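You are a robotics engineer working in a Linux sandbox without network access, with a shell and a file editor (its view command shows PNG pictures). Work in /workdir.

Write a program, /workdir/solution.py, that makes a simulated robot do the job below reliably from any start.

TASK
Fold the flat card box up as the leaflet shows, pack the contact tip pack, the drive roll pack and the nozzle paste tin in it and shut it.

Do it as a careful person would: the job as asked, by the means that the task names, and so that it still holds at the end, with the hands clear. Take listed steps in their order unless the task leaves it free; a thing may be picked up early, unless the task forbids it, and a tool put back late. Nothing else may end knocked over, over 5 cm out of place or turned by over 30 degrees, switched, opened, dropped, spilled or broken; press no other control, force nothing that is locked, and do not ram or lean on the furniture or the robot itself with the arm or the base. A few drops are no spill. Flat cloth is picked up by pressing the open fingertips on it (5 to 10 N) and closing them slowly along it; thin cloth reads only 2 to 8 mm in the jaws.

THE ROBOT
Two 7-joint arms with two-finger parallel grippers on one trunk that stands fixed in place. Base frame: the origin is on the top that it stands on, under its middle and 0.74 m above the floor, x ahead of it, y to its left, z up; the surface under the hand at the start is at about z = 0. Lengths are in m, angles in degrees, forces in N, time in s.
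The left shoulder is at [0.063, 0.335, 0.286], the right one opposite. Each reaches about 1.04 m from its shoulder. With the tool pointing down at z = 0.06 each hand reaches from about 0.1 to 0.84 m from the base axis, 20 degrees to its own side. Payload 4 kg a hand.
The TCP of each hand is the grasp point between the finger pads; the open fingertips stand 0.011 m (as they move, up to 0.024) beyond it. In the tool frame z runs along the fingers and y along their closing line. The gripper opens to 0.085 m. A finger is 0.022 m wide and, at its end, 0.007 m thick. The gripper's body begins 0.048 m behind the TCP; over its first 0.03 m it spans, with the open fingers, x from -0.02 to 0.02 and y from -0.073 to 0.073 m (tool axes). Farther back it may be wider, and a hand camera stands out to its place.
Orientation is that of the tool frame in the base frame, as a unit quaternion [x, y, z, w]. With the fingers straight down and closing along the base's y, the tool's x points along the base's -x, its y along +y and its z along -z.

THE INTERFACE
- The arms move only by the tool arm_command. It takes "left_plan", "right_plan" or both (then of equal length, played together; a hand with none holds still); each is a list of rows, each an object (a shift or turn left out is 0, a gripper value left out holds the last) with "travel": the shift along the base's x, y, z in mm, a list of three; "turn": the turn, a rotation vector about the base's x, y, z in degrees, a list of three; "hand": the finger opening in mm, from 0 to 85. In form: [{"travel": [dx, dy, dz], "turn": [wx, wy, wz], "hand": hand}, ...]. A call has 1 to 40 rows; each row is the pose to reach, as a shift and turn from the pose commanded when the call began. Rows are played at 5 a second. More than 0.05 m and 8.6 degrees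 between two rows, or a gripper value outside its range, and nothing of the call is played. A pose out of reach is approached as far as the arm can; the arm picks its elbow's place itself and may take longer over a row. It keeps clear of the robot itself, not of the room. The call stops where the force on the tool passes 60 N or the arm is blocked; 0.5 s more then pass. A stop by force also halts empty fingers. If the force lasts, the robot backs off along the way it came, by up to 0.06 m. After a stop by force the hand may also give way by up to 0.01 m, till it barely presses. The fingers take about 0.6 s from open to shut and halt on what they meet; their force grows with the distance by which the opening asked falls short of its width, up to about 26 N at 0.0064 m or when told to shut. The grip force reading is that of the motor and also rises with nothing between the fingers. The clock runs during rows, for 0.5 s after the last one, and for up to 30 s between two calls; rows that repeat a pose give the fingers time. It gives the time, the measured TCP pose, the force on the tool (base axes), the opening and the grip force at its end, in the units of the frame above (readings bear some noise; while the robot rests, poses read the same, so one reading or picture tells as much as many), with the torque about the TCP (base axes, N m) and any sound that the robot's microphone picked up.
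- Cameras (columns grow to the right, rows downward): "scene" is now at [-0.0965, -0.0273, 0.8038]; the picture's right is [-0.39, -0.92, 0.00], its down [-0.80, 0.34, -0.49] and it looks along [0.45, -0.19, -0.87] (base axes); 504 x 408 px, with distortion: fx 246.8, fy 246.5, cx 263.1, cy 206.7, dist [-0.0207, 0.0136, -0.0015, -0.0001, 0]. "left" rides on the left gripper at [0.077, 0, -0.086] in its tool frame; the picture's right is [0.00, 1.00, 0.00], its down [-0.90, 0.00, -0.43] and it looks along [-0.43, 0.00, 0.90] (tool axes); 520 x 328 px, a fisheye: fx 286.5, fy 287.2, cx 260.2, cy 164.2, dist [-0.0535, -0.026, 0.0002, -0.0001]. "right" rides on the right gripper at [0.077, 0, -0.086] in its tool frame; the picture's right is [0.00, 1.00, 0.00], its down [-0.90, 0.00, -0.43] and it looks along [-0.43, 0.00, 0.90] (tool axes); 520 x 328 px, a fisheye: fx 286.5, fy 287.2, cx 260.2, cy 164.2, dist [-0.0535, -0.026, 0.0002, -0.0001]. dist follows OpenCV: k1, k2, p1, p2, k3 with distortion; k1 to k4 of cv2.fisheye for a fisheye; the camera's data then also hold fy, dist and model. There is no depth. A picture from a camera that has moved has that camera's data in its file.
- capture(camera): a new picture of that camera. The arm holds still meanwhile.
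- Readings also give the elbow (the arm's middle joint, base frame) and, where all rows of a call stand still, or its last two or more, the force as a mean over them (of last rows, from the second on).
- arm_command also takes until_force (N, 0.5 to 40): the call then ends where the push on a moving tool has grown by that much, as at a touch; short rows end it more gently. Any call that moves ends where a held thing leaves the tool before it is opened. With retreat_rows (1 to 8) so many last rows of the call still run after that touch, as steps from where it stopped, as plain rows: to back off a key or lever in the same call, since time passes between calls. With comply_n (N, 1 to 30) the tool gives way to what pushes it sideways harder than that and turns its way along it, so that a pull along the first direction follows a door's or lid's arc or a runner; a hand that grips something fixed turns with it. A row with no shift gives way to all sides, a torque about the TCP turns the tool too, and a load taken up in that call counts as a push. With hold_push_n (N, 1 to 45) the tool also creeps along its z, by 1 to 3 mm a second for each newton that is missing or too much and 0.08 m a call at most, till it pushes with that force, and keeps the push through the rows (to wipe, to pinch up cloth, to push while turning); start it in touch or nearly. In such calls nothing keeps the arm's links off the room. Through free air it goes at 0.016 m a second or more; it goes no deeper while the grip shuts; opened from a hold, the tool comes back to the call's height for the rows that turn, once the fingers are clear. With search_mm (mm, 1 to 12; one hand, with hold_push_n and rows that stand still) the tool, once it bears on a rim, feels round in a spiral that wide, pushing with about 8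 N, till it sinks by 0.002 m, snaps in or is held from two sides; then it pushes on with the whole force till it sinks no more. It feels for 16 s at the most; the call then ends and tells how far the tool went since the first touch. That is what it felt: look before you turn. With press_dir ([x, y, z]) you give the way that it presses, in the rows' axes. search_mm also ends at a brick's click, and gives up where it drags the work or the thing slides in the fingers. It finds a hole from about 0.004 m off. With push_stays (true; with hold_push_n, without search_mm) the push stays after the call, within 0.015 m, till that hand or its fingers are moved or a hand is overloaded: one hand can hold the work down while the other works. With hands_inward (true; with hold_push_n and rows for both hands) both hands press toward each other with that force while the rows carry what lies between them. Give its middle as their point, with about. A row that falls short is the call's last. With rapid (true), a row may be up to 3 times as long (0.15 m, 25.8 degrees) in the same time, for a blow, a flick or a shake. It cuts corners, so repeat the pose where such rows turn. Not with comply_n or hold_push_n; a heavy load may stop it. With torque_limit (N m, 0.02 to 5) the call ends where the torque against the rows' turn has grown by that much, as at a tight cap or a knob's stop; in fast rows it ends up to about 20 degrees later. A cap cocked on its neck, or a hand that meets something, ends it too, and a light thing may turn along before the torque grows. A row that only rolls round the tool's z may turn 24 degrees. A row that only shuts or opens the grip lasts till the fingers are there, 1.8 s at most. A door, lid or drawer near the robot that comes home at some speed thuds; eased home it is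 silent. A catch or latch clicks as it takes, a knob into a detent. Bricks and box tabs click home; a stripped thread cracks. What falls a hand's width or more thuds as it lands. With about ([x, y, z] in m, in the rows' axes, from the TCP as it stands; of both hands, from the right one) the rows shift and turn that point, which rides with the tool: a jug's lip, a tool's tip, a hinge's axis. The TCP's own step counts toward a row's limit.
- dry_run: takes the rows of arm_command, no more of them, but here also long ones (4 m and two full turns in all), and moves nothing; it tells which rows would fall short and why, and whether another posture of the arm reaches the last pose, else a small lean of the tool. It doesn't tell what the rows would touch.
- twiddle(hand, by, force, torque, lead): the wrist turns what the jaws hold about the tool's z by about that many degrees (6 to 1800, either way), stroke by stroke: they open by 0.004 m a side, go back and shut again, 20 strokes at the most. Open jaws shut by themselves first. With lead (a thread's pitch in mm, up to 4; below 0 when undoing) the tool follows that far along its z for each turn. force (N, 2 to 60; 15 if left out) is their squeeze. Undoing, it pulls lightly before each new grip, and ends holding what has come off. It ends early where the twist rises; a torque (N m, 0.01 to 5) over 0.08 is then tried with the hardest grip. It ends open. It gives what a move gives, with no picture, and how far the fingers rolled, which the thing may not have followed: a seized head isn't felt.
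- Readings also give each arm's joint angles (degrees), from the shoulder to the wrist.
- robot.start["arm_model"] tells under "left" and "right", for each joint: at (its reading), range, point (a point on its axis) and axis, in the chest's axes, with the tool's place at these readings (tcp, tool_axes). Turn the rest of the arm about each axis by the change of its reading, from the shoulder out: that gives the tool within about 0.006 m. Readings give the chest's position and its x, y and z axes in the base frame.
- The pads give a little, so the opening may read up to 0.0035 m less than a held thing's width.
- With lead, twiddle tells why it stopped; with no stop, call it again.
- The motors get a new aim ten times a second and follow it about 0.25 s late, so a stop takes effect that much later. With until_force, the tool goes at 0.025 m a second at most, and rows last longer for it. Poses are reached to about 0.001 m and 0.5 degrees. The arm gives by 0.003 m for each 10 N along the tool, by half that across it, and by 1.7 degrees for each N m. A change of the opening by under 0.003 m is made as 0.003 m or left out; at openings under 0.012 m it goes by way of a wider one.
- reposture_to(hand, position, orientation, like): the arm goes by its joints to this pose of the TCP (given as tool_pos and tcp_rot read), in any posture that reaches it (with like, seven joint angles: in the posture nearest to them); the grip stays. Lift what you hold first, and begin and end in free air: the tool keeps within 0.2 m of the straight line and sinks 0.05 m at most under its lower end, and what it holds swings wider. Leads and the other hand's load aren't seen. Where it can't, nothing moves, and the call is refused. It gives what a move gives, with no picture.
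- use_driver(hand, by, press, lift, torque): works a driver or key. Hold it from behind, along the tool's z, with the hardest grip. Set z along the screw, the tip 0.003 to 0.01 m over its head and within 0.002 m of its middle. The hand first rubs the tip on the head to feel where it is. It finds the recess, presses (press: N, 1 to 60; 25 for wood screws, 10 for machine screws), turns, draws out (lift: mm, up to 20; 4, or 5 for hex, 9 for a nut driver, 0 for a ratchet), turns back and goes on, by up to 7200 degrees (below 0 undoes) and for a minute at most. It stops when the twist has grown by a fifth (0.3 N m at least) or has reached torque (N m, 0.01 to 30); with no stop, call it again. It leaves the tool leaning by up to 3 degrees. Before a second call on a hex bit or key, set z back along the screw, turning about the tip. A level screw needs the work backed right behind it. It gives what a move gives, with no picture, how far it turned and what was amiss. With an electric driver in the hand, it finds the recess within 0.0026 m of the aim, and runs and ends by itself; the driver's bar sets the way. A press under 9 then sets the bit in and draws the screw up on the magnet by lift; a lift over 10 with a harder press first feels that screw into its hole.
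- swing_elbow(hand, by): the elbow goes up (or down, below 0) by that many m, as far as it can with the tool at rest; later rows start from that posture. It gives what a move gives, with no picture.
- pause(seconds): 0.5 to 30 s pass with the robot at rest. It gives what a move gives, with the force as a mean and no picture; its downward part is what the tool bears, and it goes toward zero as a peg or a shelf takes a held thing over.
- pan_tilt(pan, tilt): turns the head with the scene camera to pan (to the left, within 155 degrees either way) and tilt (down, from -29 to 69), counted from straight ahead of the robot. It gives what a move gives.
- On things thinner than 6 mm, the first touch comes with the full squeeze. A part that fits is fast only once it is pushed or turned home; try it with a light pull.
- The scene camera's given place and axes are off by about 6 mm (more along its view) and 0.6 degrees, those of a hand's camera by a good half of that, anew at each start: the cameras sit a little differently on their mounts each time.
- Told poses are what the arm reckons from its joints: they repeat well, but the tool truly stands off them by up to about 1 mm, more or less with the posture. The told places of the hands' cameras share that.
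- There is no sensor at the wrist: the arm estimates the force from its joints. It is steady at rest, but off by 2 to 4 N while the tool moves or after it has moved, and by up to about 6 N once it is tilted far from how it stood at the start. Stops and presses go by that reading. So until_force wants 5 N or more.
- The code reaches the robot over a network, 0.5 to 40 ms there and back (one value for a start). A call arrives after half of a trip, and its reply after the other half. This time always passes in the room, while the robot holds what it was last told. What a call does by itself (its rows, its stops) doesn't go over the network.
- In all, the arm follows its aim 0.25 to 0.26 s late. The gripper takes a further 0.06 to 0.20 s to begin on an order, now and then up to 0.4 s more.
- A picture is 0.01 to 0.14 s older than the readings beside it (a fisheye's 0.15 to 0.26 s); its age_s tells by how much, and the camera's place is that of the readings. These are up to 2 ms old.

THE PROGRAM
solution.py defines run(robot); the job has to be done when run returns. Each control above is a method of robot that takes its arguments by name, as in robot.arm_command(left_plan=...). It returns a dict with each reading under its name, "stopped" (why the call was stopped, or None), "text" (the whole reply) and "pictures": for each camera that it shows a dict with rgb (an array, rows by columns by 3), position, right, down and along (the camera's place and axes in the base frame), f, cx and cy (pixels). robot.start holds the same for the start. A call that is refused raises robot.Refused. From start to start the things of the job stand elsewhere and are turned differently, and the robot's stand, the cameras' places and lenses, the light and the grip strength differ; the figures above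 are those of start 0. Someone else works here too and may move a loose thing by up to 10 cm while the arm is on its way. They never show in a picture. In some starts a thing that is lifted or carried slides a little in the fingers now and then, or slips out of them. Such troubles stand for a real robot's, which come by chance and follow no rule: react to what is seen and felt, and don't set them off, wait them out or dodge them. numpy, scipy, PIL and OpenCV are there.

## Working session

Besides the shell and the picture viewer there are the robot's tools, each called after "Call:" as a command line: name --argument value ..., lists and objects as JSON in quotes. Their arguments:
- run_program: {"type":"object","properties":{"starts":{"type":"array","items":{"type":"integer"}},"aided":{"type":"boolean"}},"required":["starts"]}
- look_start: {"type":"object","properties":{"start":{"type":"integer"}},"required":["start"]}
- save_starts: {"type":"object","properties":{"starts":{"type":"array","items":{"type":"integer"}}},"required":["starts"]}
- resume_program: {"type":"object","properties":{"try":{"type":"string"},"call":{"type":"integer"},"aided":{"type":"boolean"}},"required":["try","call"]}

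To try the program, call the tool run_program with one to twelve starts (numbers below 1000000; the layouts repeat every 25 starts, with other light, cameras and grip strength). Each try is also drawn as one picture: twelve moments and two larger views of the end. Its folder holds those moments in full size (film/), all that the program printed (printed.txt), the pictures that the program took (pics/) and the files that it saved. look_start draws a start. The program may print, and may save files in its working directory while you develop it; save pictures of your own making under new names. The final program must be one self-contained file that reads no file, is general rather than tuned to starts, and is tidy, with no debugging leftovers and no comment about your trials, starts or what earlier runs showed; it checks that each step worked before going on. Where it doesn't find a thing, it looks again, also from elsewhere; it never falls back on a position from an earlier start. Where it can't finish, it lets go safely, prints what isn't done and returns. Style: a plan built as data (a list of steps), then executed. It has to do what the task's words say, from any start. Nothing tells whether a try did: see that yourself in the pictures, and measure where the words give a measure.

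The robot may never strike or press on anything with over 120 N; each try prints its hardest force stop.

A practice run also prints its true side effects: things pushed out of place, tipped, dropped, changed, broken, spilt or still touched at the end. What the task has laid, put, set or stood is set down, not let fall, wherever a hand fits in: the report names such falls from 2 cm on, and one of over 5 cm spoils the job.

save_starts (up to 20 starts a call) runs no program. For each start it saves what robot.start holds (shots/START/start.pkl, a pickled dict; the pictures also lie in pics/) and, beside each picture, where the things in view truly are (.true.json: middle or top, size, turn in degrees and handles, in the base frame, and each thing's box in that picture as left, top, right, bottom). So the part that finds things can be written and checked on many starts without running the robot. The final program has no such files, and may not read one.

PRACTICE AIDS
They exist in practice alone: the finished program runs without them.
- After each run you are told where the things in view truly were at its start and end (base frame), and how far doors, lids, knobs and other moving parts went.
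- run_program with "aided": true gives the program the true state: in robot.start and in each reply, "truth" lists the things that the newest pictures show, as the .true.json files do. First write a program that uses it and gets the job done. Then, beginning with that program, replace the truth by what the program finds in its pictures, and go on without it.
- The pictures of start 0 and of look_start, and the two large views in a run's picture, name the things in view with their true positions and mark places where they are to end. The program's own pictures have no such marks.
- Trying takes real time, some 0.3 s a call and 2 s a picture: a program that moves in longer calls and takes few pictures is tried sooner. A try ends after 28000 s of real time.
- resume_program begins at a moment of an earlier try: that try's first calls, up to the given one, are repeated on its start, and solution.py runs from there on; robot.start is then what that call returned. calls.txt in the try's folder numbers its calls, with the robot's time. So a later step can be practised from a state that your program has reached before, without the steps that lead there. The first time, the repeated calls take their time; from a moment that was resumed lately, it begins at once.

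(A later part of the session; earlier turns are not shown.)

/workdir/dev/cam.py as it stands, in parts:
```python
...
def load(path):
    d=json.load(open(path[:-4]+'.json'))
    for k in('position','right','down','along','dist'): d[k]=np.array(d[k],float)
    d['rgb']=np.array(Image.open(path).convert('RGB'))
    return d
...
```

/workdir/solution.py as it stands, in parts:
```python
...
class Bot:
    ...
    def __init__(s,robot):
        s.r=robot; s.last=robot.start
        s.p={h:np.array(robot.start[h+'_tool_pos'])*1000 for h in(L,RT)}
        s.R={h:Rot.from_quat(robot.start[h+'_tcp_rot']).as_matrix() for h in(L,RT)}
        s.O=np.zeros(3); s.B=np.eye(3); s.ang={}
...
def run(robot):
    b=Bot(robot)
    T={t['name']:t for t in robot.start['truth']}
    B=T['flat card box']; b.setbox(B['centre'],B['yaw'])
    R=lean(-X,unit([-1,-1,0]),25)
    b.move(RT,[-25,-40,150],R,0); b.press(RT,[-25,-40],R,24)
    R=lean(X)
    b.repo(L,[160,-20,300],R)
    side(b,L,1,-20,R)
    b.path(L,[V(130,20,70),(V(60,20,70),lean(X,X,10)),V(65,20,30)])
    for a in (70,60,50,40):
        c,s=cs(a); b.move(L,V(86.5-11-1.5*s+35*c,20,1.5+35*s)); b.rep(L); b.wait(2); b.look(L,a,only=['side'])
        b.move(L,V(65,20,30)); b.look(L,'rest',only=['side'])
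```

View /workdir/start0/pics/000_scene.png

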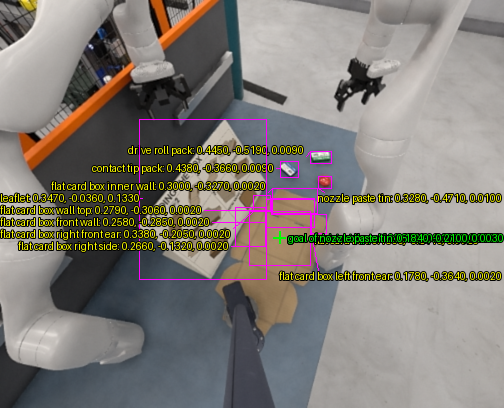

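View /workdir/pics/leaf.png

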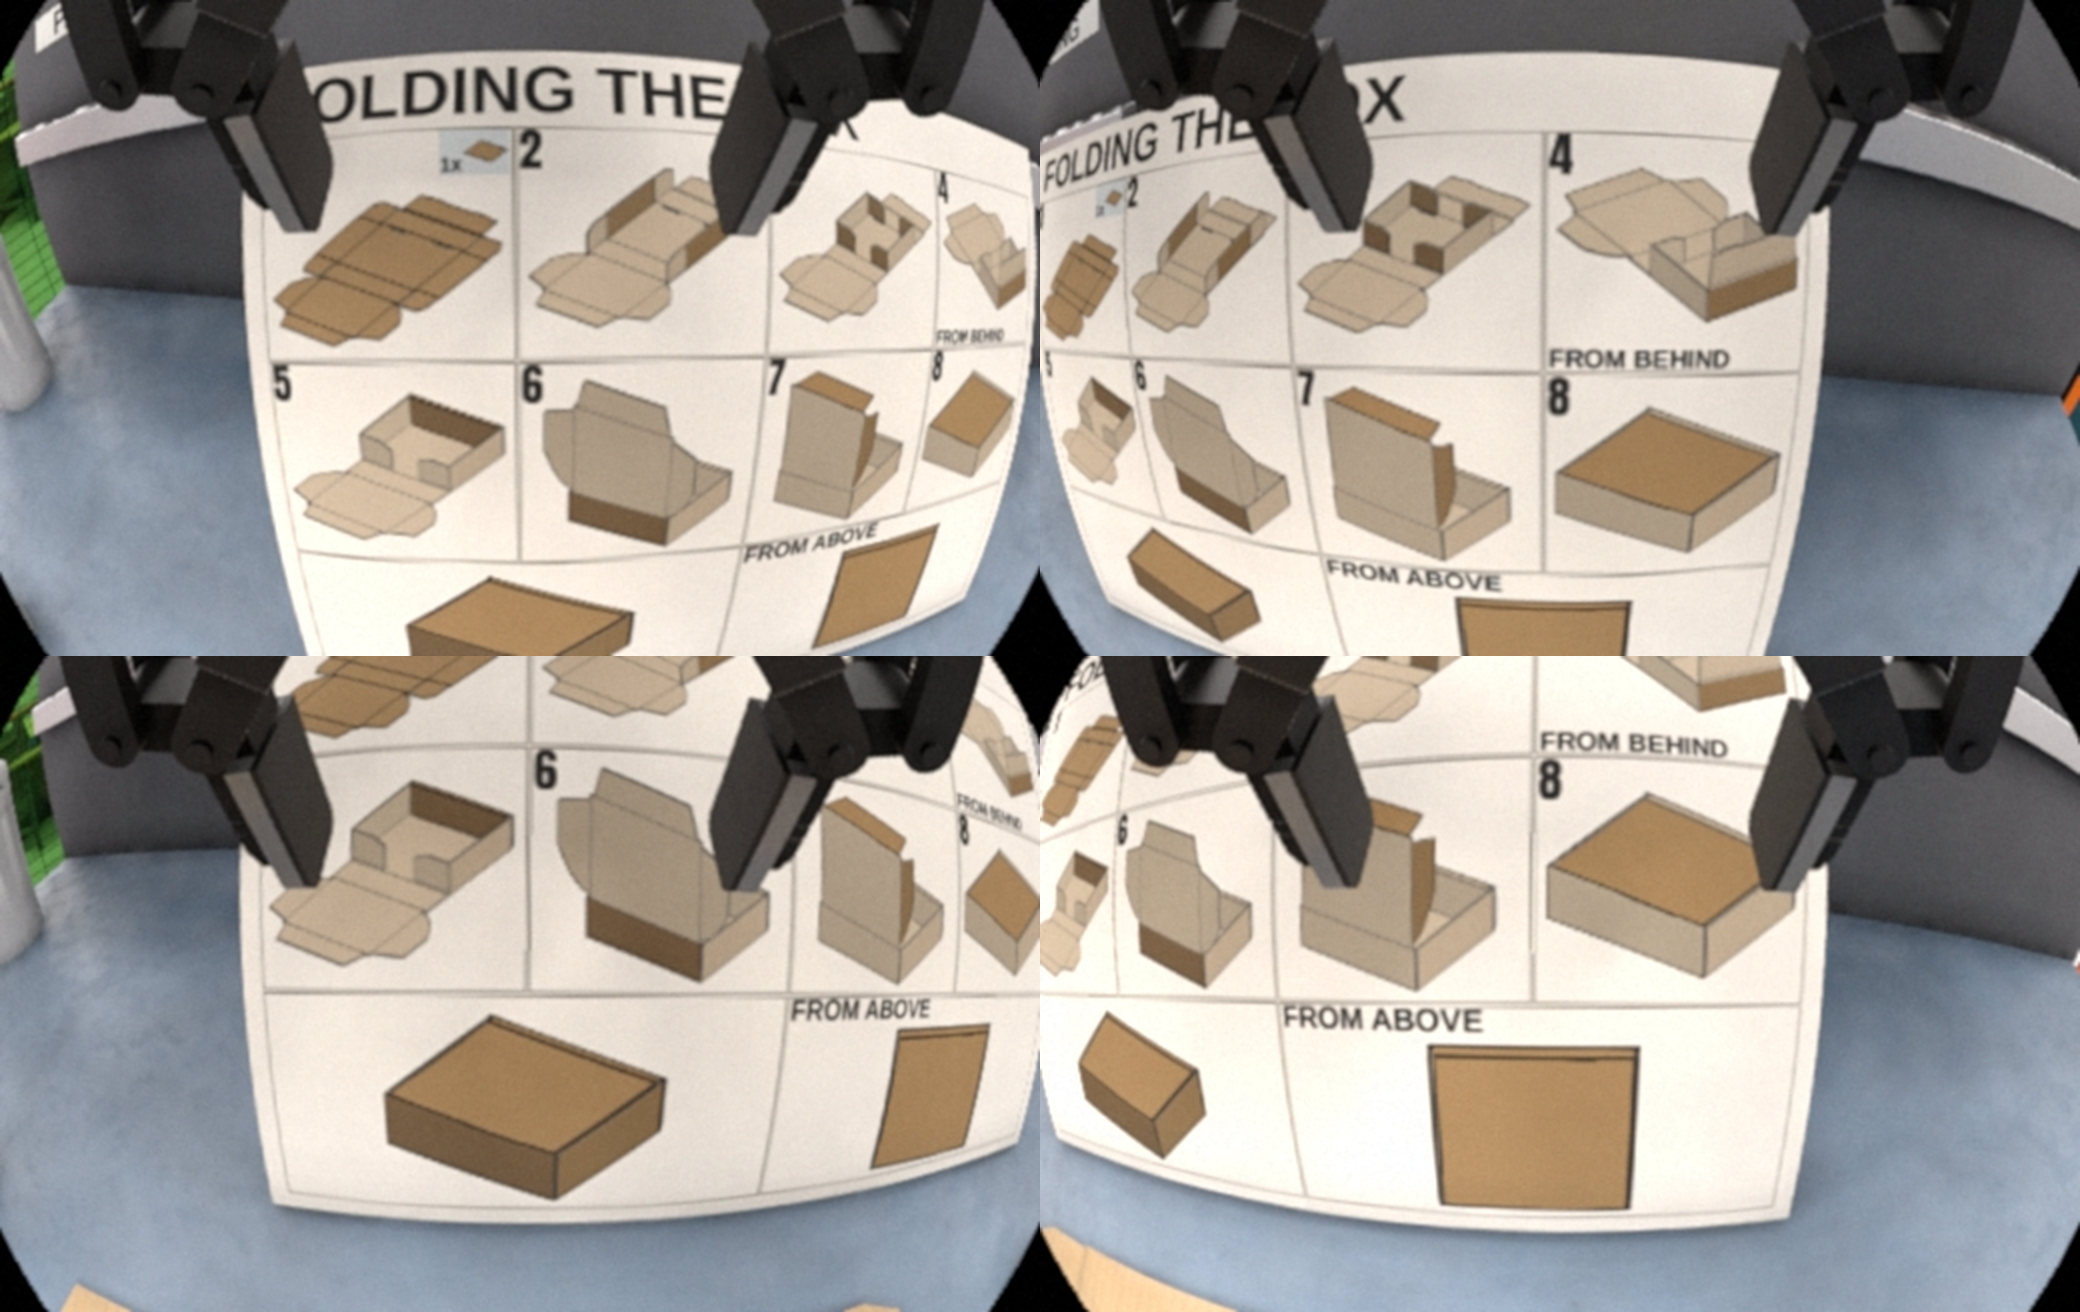

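View /workdir/pics/blank.png

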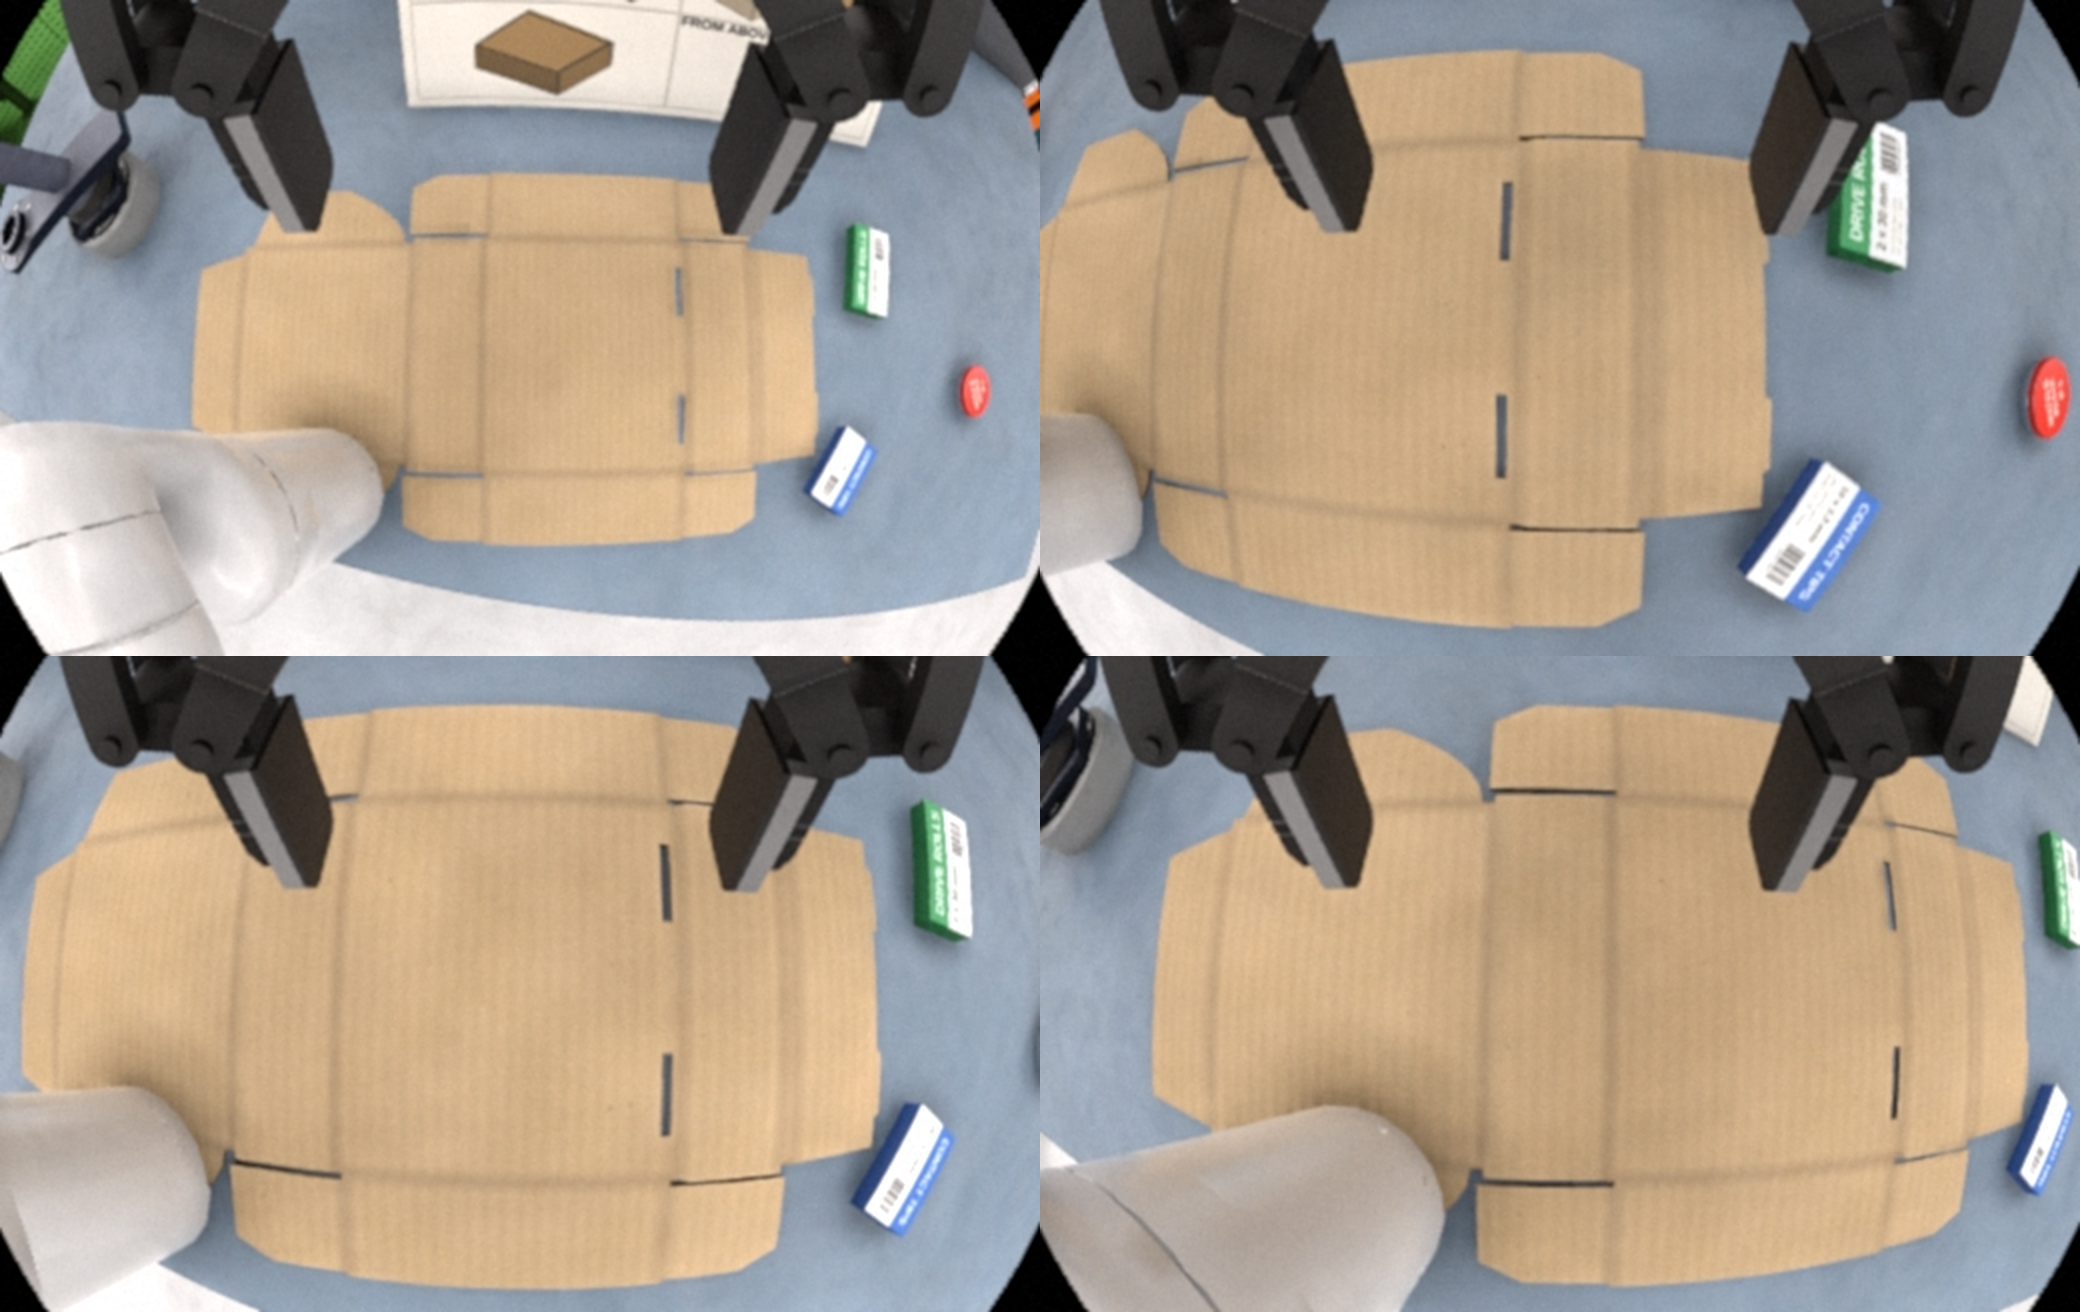

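View /workdir/pics/top.png

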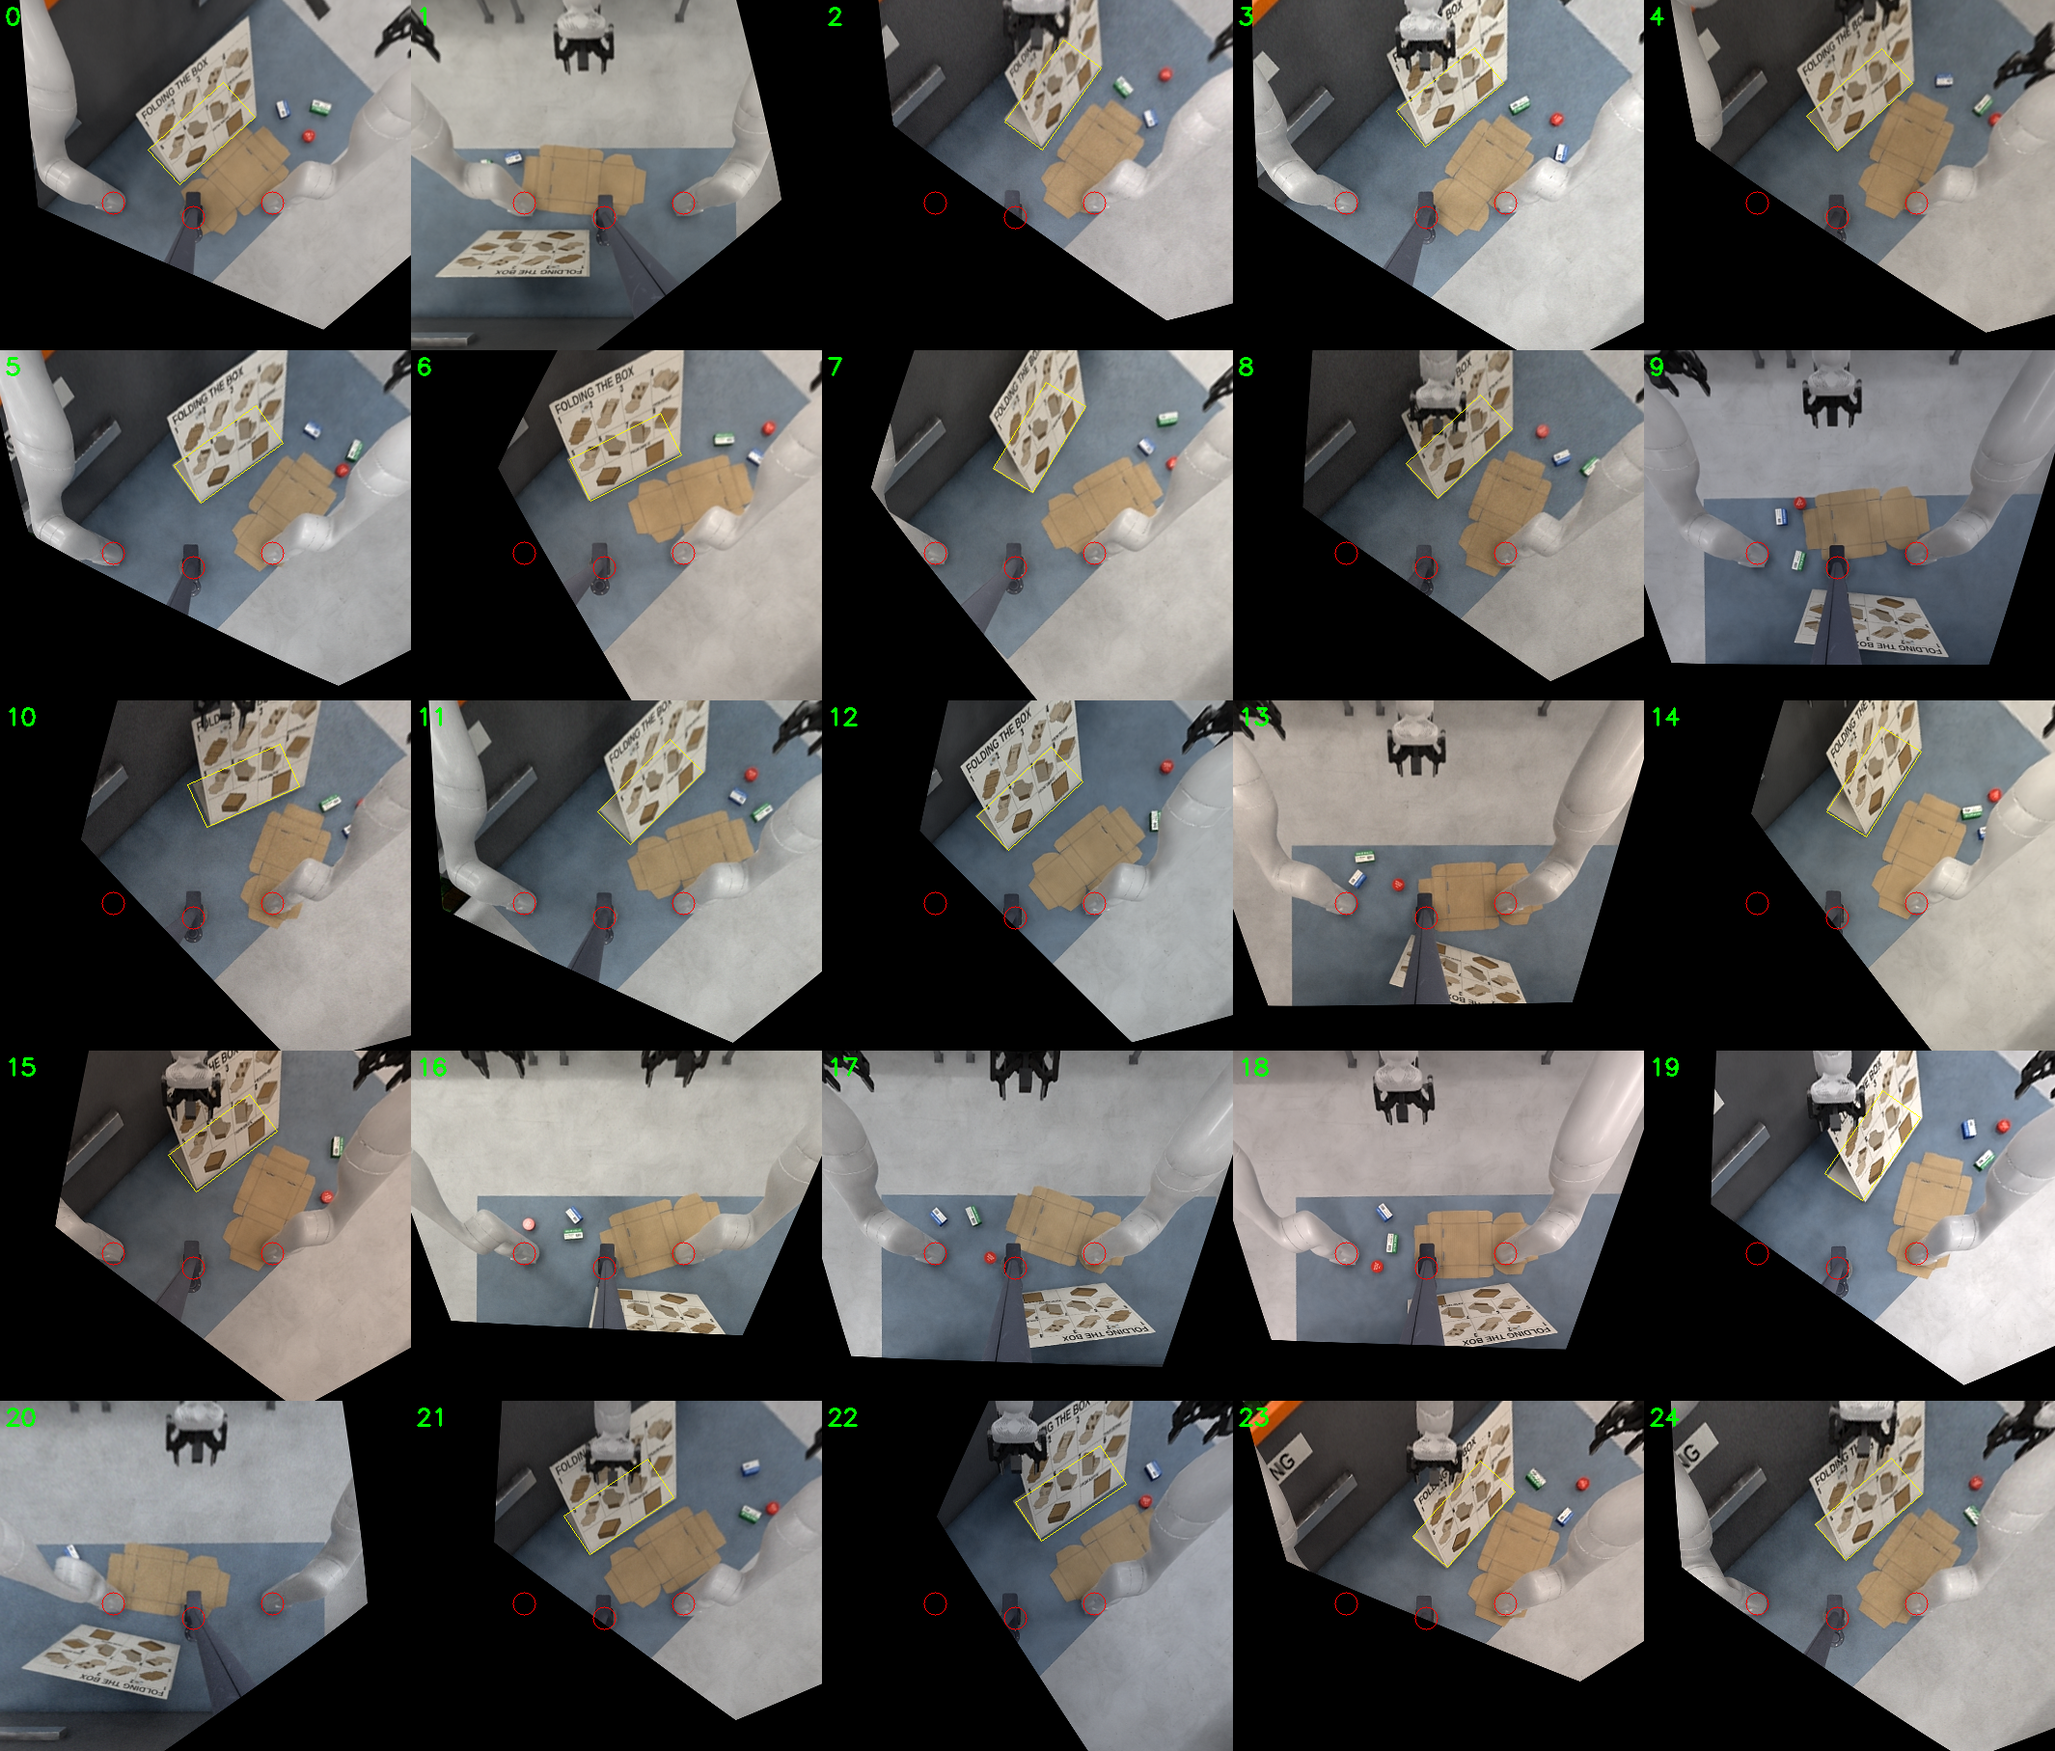

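```bash
cd /workdir; sed -n '/^def run/,$p' solution.py | sed 's/\[160,-20,300\]/[160,-20,220]/' > dev/e.py; cat > dev/mk.sh <<'EOF'
#!/bin/bash
cd /workdir; cat dev/proto.py dev/kin.py dev/ops.py dev/e.py > solution.py
EOF
chmod +x dev/mk.sh; dev/mk.sh
```

```text
(no output)
```

Call:
run_program --starts '[12,37]' --aided true

```text
start 12: the program crashed; ended at 7 s after 5 calls; force stops 0; side effects: spares box is still touched; picture: runs/019_start12/film.png
truly, at the start (base frame, m): flat card box middle [0.281, -0.35, 0.002], turned 39.0 degrees; contact tip pack middle [0.43, -0.714, 0.009], turned -146.0 degrees; flat card box inside top [0.28, -0.348, 0.003], turned 39.0 degrees; drive roll pack middle [0.392, -0.583, 0.009], turned -179.0 degrees; nozzle paste tin middle [0.612, -0.626, 0.01], turned -98.0 degrees; leaflet middle [0.491, -0.063, 0.133], turned -47.0 degrees; flat card box inner wall middle [0.383, -0.476, 0.002], turned to -0.0 degrees (shut 90.0, open 0.0); flat card box wall top middle [0.365, -0.453, 0.002], turned to -0.0 degrees (shut 90.0, open 0.0); flat card box front wall middle [0.346, -0.43, 0.002], turned to -0.0 degrees (shut 90.0, open 0.0); flat card box right front ear middle [0.434, -0.358, 0.002], turned to -0.0 degrees (shut 90.0, open 0.0); flat card box left front ear middle [0.258, -0.5, 0.002], turned to -0.0 degrees (shut 90.0, open 0.0); flat card box right side middle [0.369, -0.278, 0.002], turned to -0.0 degrees (shut 90.0, open 0.0); flat card box left side middle [0.193, -0.421, 0.002], turned to -0.0 degrees (shut 90.0, open 0.0); flat card box right back ear middle [0.305, -0.199, 0.002], turned to 0.0 degrees (shut 90.0, open 0.0)
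truly, at the end (base frame, m): flat card box middle [0.281, -0.35, 0.002], turned 39.0 degrees; contact tip pack middle [0.43, -0.714, 0.009], turned -146.0 degrees; flat card box inside top [0.28, -0.348, 0.003], turned 39.0 degrees; drive roll pack middle [0.392, -0.583, 0.009], turned -179.0 degrees; nozzle paste tin middle [0.612, -0.626, 0.01], turned -98.0 degrees; flat card box front wall middle [0.346, -0.43, 0.002], turned to 0.0 degrees (shut 90.0, open 0.0); flat card box wall top middle [0.365, -0.453, 0.002], turned to -0.0 degrees (shut 90.0, open 0.0); flat card box left side middle [0.193, -0.421, 0.002], turned to 0.0 degrees (shut 90.0, open 0.0); flat card box left front ear middle [0.258, -0.5, 0.002], turned to 0.0 degrees (shut 90.0, open 0.0); flat card box inner wall middle [0.383, -0.476, 0.002], turned to -0.0 degrees (shut 90.0, open 0.0); flat card box right side middle [0.369, -0.278, 0.002], turned to 0.0 degrees (shut 90.0, open 0.0); flat card box back wall middle [0.216, -0.269, 0.002], turned to 0.0 degrees (shut 90.0, open 0.0); flat card box right front ear middle [0.434, -0.358, 0.002], turned to 0.0 degrees (shut 90.0, open 0.0); flat card box left back ear middle [0.129, -0.341, 0.002], turned to 0.0 degrees (shut 90.0, open 0.0); flat card box right back ear middle [0.305, -0.199, 0.002], turned to 0.0 degrees (shut 90.0, open 0.0); leaflet middle [0.491, -0.063, 0.133], turned -47.0 degrees
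truly, parts that move: flat card box inner wall turns from 90 (shut) to 0 (open) degrees: -0 at the start, -0 to -0 on the way, -0 at the end; flat card box wall top turns from 90 (shut) to 0 (open) degrees: -0 at the start, -0 to -0 on the way, -0 at the end; flat card box front wall turns from 90 (shut) to 0 (open) degrees: -0 at the start, -0 to -0 on the way, 0 at the end; flat card box right front ear turns from 90 (shut) to 0 (open) degrees: -0 at the start, -0 to -0 on the way, 0 at the end; flat card box left front ear turns from 90 (shut) to 0 (open) degrees: -0 at the start, -0 to -0 on the way, 0 at the end; flat card box right side turns from 90 (shut) to 0 (open) degrees: -0 at the start, -0 to -0 on the way, 0 at the end; flat card box left side turns from 90 (shut) to 0 (open) degrees: -0 at the start, -0 to -0 on the way, 0 at the end; flat card box right back ear turns from 90 (shut) to 0 (open) degrees: 0 at the start, 0 to 0 on the way, 0 at the end
press r t=6.7 tip=[-25.1 -40.    5.9] err=[-0.1  0.   7.1] F=[ 0.2 -1.3 23. ] w=0.0
Traceback (most recent call last):
  File "solution.py", line 177, in run
    b.repo(L,[160,-20,220],R)
    ~~~~~~^^^^^^^^^^^^^^^^^^^
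  File "solution.py", line 97, in repo
    o=s.r.reposture_to(hand=h,position=(tcp/1000).tolist(),orientation=Rot.from_matrix(Rw).as_quat().tolist(),like=q.tolist()); s.last=o
                                                                                                                   ^^^^^^^^
AttributeError: 'NoneType' object has no attribute 'tolist'

start 37: the program crashed; ended at 6 s after 4 calls; force stops 0; side effects: spares box is still touched; picture: runs/019_start37/film.png
truly, at the start (base frame, m): flat card box middle [0.281, -0.35, 0.002], turned 39.0 degrees; contact tip pack middle [0.43, -0.714, 0.009], turned -146.0 degrees; flat card box inside top [0.28, -0.348, 0.003], turned 39.0 degrees; drive roll pack middle [0.393, -0.583, 0.009], turned -179.0 degrees; nozzle paste tin middle [0.612, -0.625, 0.01], turned -98.0 degrees; leaflet middle [0.491, -0.062, 0.133], turned -47.0 degrees; flat card box inner wall middle [0.384, -0.476, 0.002], turned to -0.0 degrees (shut 90.0, open 0.0); flat card box wall top middle [0.365, -0.453, 0.002], turned to -0.0 degrees (shut 90.0, open 0.0); flat card box front wall middle [0.346, -0.43, 0.002], turned to -0.0 degrees (shut 90.0, open 0.0); flat card box right front ear middle [0.434, -0.358, 0.002], turned to -0.0 degrees (shut 90.0, open 0.0); flat card box left front ear middle [0.258, -0.5, 0.002], turned to -0.0 degrees (shut 90.0, open 0.0); flat card box right back ear middle [0.305, -0.199, 0.002], turned to 0.0 degrees (shut 90.0, open 0.0); flat card box right side middle [0.369, -0.278, 0.002], turned to -0.0 degrees (shut 90.0, open 0.0); flat card box left side middle [0.193, -0.421, 0.002], turned to -0.0 degrees (shut 90.0, open 0.0); flat card box right lid wing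 middle [0.232, -0.126, 0.002], turned to 0.0 degrees (shut 90.0, open 0.0)
truly, at the end (base frame, m): flat card box middle [0.281, -0.35, 0.002], turned 39.0 degrees; contact tip pack middle [0.43, -0.714, 0.009], turned -146.0 degrees; flat card box inside top [0.28, -0.348, 0.003], turned 39.0 degrees; drive roll pack middle [0.393, -0.583, 0.009], turned -179.0 degrees; nozzle paste tin middle [0.612, -0.625, 0.01], turned -98.0 degrees; flat card box front wall middle [0.346, -0.43, 0.002], turned to 0.0 degrees (shut 90.0, open 0.0); flat card box left side middle [0.193, -0.421, 0.002], turned to 0.0 degrees (shut 90.0, open 0.0); flat card box wall top middle [0.365, -0.453, 0.002], turned to -0.0 degrees (shut 90.0, open 0.0); flat card box left front ear middle [0.258, -0.5, 0.002], turned to 0.0 degrees (shut 90.0, open 0.0); flat card box inner wall middle [0.384, -0.476, 0.002], turned to -0.0 degrees (shut 90.0, open 0.0); flat card box back wall middle [0.216, -0.269, 0.002], turned to 0.0 degrees (shut 90.0, open 0.0); flat card box right side middle [0.369, -0.278, 0.002], turned to 0.0 degrees (shut 90.0, open 0.0); flat card box right front ear middle [0.434, -0.358, 0.002], turned to 0.0 degrees (shut 90.0, open 0.0); flat card box left back ear middle [0.129, -0.341, 0.002], turned to 0.0 degrees (shut 90.0, open 0.0); flat card box right back ear middle [0.305, -0.199, 0.002], turned to 0.0 degrees (shut 90.0, open 0.0); leaflet middle [0.491, -0.062, 0.133], turned -47.0 degrees
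truly, parts that move: flat card box inner wall turns from 90 (shut) to 0 (open) degrees: -0 at the start, -0 to -0 on the way, -0 at the end; flat card box wall top turns from 90 (shut) to 0 (open) degrees: -0 at the start, -0 to -0 on the way, -0 at the end; flat card box front wall turns from 90 (shut) to 0 (open) degrees: -0 at the start, -0 to -0 on the way, 0 at the end; flat card box right front ear turns from 90 (shut) to 0 (open) degrees: -0 at the start, -0 to -0 on the way, 0 at the end; flat card box left front ear turns from 90 (shut) to 0 (open) degrees: -0 at the start, -0 to -0 on the way, 0 at the end; flat card box right back ear turns from 90 (shut) to 0 (open) degrees: 0 at the start, 0 to 0 on the way, 0 at the end; flat card box right side turns from 90 (shut) to 0 (open) degrees: -0 at the start, -0 to -0 on the way, 0 at the end; flat card box left side turns from 90 (shut) to 0 (open) degrees: -0 at the start, -0 to -0 on the way, 0 at the end
press r t=6.0 tip=[-25.2 -39.3   5.9] err=[-0.2  0.7  8. ] F=[-2.3  1.  24.5] w=0.0
Traceback (most recent call last):
  File "solution.py", line 177, in run
    b.repo(L,[160,-20,220],R)
    ~~~~~~^^^^^^^^^^^^^^^^^^^
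  File "solution.py", line 97, in repo
    o=s.r.reposture_to(hand=h,position=(tcp/1000).tolist(),orientation=Rot.from_matrix(Rw).as_quat().tolist(),like=q.tolist()); s.last=o
                                                                                                                   ^^^^^^^^
AttributeError: 'NoneType' object has no attribute 'tolist'
```

```bash
cd /workdir; ls -l --time-style=full-iso runs/019*/ runs/02*/; cat runs/019*/printed.txt
```

```text
runs/019_start12/:
total 956
-rw-r--r-- 1 agent agent    100 1970-01-01 00:00:00.000000000 +0000 calls.txt
drwxr-xr-x 2 agent agent   4096 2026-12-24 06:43:05.723565114 +0000 film
-rw-r--r-- 1 agent agent 947932 1970-01-01 00:00:00.000000000 +0000 film.png
drwxr-xr-x 2 agent agent   4096 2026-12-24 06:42:47.520174817 +0000 pics
-rw-r--r-- 1 agent agent    795 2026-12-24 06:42:52.455565710 +0000 printed.txt
-rw-r--r-- 1 agent agent   9442 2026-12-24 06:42:47.195370158 +0000 solution.py

runs/019_start37/:
total 980
-rw-r--r-- 1 agent agent     80 1970-01-01 00:00:00.000000000 +0000 calls.txt
drwxr-xr-x 2 agent agent   4096 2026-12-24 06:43:05.519565123 +0000 film
-rw-r--r-- 1 agent agent 971380 1970-01-01 00:00:00.000000000 +0000 film.png
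drwxr-xr-x 2 agent agent   4096 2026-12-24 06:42:48.278778822 +0000 pics
-rw-r--r-- 1 agent agent    795 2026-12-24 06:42:52.403565712 +0000 printed.txt
-rw-r--r-- 1 agent agent   9442 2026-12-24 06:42:47.953465450 +0000 solution.py
press r t=6.7 tip=[-25.1 -40.    5.9] err=[-0.1  0.   7.1] F=[ 0.2 -1.3 23. ] w=0.0
Traceback (most recent call last):
  File "solution.py", line 177, in run
    b.repo(L,[160,-20,220],R)
    ~~~~~~^^^^^^^^^^^^^^^^^^^
  File "solution.py", line 97, in repo
    o=s.r.reposture_to(hand=h,position=(tcp/1000).tolist(),orientation=Rot.from_matrix(Rw).as_quat().tolist(),like=q.tolist()); s.last=o
                                                                                                                   ^^^^^^^^
AttributeError: 'NoneType' object has no attribute 'tolist'
press r t=6.0 tip=[-25.2 -39.3   5.9] err=[-0.2  0.7  8. ] F=[-2.3  1.  24.5] w=0.0
Traceback (most recent call last):
  File "solution.py", line 177, in run
    b.repo(L,[160,-20,220],R)
    ~~~~~~^^^^^^^^^^^^^^^^^^^
  File "solution.py", line 97, in repo
    o=s.r.reposture_to(hand=h,position=(tcp/1000).tolist(),orientation=Rot.from_matrix(Rw).as_quat().tolist(),like=q.tolist()); s.last=o
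                                                                                                                   ^^^^^^^^
AttributeError: 'NoneType' object has no attribute 'tolist'ls: cannot access 'runs/02*/': No such file or directory
```

```bash
cd /workdir
cat > dev/mock.py <<'EOF'
"""Kinematic stand-in for the robot: catches crashes and unreachable rows."""
import sys, pickle, json, numpy as np, runpy, io, contextlib
from scipy.spatial.transform import Rotation as Rot
G=runpy.run_path('/workdir/solution.py')
class Mock:
    class Refused(Exception): pass
    def __init__(s,n):
        s.start=pickle.load(open(f'/workdir/shots/{n}/start.pkl','rb'))
        s.start['truth']=json.load(open(f'/workdir/shots/{n}/pics/000_scene.true.json'))
        if isinstance(s.start['truth'],dict): s.start['truth']=s.start['truth'].get('things')
        s.st={k:v for k,v in s.start.items()}; s.n=0; s.t=0
    def reply(s):
        s.n+=1; o=dict(s.st); o.update(stopped=None,text='',clock=round(s.t,1)); return o
    def put(s,h,p,R):
        q,m=G['ik'](h,np.array(p)*1000,R)
        if m<3: print('REACH',s.n+1,h,np.round(p,3),round(m),file=sys.stderr)
        s.st[h+'_tool_pos']=list(p); s.st[h+'_tcp_rot']=Rot.from_matrix(R).as_quat().tolist()
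    def arm_command(s,**k):
        for h in('left','right'):
            rows=k.get(h+'_plan')
            if not rows: continue
            p=np.array(s.st[h+'_tool_pos']); R=Rot.from_quat(s.st[h+'_tcp_rot']).as_matrix(); last=np.zeros(3)
            for i,r in enumerate(rows):
                t=np.array(r.get('travel',[0,0,0])); assert np.linalg.norm(t-last)<=50.01; last=t
                assert 0<=r.get('hand',0)<=85
                if i%3==0 or i==len(rows)-1: s.put(h,p+t/1000,Rot.from_rotvec(np.radians(r.get('turn',[0,0,0]))).as_matrix()@R)
            s.t+=.5+.2*len(rows)
        return s.reply()
    def reposture_to(s,hand,position,orientation,like=None):
        s.put(hand,position,Rot.from_quat(orientation).as_matrix()); s.t+=8; return s.reply()
    def pause(s,seconds): s.t+=seconds; return s.reply()
    def capture(s,camera): return s.reply()
    def pan_tilt(s,pan,tilt): return s.reply()
m=Mock(int(sys.argv[1]))
with contextlib.redirect_stdout(io.StringIO()): G['run'](m)
print('mock ok',m.n,'calls',round(m.t),'s')
EOF
head -c 300 shots/12/pics/000_scene.true.json; echo
python3 - <<'EOF'
import json
for n in range(25):
    T=json.load(open(f'/workdir/shots/{n}/pics/000_scene.true.json'))
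    T={t['name']:t for t in T}
    b=T['flat card box']; l=T.get('leaflet')
    print(n,b['centre'][:2],b['yaw'],'leaf',l and l['centre'][:2],l and l['yaw'])
EOF
```

```text
{"time_s": 0.0, "things": [{"name": "flat card box", "centre": [0.281, -0.35, 0.002], "size": [0.173, 0.153, 0.003], "yaw": 39.0, "tilt": 0, "foot_top_z": [0.0, 0.003], "box": [215, 224, 270, 266]}, {"name": "contact tip pack", "centre": [0.43, -0.714, 0.009], "size": [0.062, 0.042, 0.018], "yaw": -Traceback (most recent call last):
  File "<stdin>", line 4, in <module>
TypeError: string indices must be integers, not 'str'
```

```bash
cd /workdir; python3 - <<'EOF'
import json
for n in range(25):
    T=json.load(open(f'/workdir/shots/{n}/pics/000_scene.true.json'))['things']
    T={t['name']:t for t in T}
    b=T['flat card box']; l=T.get('leaflet')
    print(n,b['centre'][:2],b['yaw'],b['size'],'leaf',l and l['centre'][:2],l and l['yaw'])
EOF
sed -i 's/\[160,-20,220\]/[160,20,250]/; s/side(b,L,1,-20,R)/side(b,L,1,20,R)/' dev/e.py; dev/mk.sh; python3 dev/mock.py 12
```

```text
0 [0.186, -0.211] 45.0 [0.173, 0.153, 0.003] leaf [0.347, -0.036] -48.0
1 [0.166, 0.147] 174.0 [0.173, 0.153, 0.003] leaf None None
2 [0.279, -0.358] 55.0 [0.173, 0.153, 0.003] leaf [0.506, -0.158] -36.0
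3 [0.212, -0.255] 54.0 [0.173, 0.153, 0.003] leaf [0.496, -0.1] -51.0
4 [0.312, -0.304] 65.0 [0.173, 0.153, 0.003] leaf [0.486, -0.093] -48.0
5 [0.274, -0.418] 53.0 [0.173, 0.153, 0.003] leaf [0.468, -0.148] -54.0
6 [0.294, -0.431] 17.0 [0.173, 0.153, 0.003] leaf [0.455, -0.09] -63.0
7 [0.283, -0.417] 28.0 [0.173, 0.153, 0.003] leaf [0.538, -0.102] -32.0
8 [0.285, -0.347] 68.0 [0.173, 0.153, 0.003] leaf [0.501, -0.138] -47.0
9 [0.184, -0.057] -174.0 [0.173, 0.153, 0.003] leaf None None
10 [0.27, -0.39] 70.0 [0.173, 0.153, 0.003] leaf [0.546, -0.211] -66.0
11 [0.273, -0.413] 19.0 [0.173, 0.153, 0.003] leaf [0.52, -0.192] -45.0
12 [0.281, -0.35] 39.0 [0.173, 0.153, 0.003] leaf [0.491, -0.063] -47.0
13 [0.085, -0.167] -177.0 [0.173, 0.153, 0.003] leaf None None
14 [0.301, -0.362] 66.0 [0.173, 0.153, 0.003] leaf [0.561, -0.154] -33.0
15 [0.293, -0.336] 67.0 [0.173, 0.153, 0.003] leaf [0.516, -0.125] -53.0
16 [0.12, -0.17] -163.0 [0.173, 0.153, 0.003] leaf None None
17 [0.172, -0.17] 162.0 [0.173, 0.153, 0.003] leaf None None
18 [0.095, -0.137] -179.0 [0.173, 0.153, 0.003] leaf None None
19 [0.28, -0.384] 74.0 [0.173, 0.153, 0.003] leaf [0.505, -0.148] -35.0
20 [0.15, 0.168] 171.0 [0.173, 0.153, 0.003] leaf None None
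21 [0.286, -0.297] 32.0 [0.173, 0.153, 0.003] leaf [0.461, -0.061] -56.0
22 [0.285, -0.459] 31.0 [0.173, 0.153, 0.003] leaf [0.517, -0.232] -56.0
23 [0.285, -0.389] 67.0 [0.173, 0.153, 0.003] leaf [0.43, -0.158] -42.0
24 [0.255, -0.331] 54.0 [0.173, 0.153, 0.003] leaf [0.45, -0.132] -49.0
mock ok 45 calls 59 s
```

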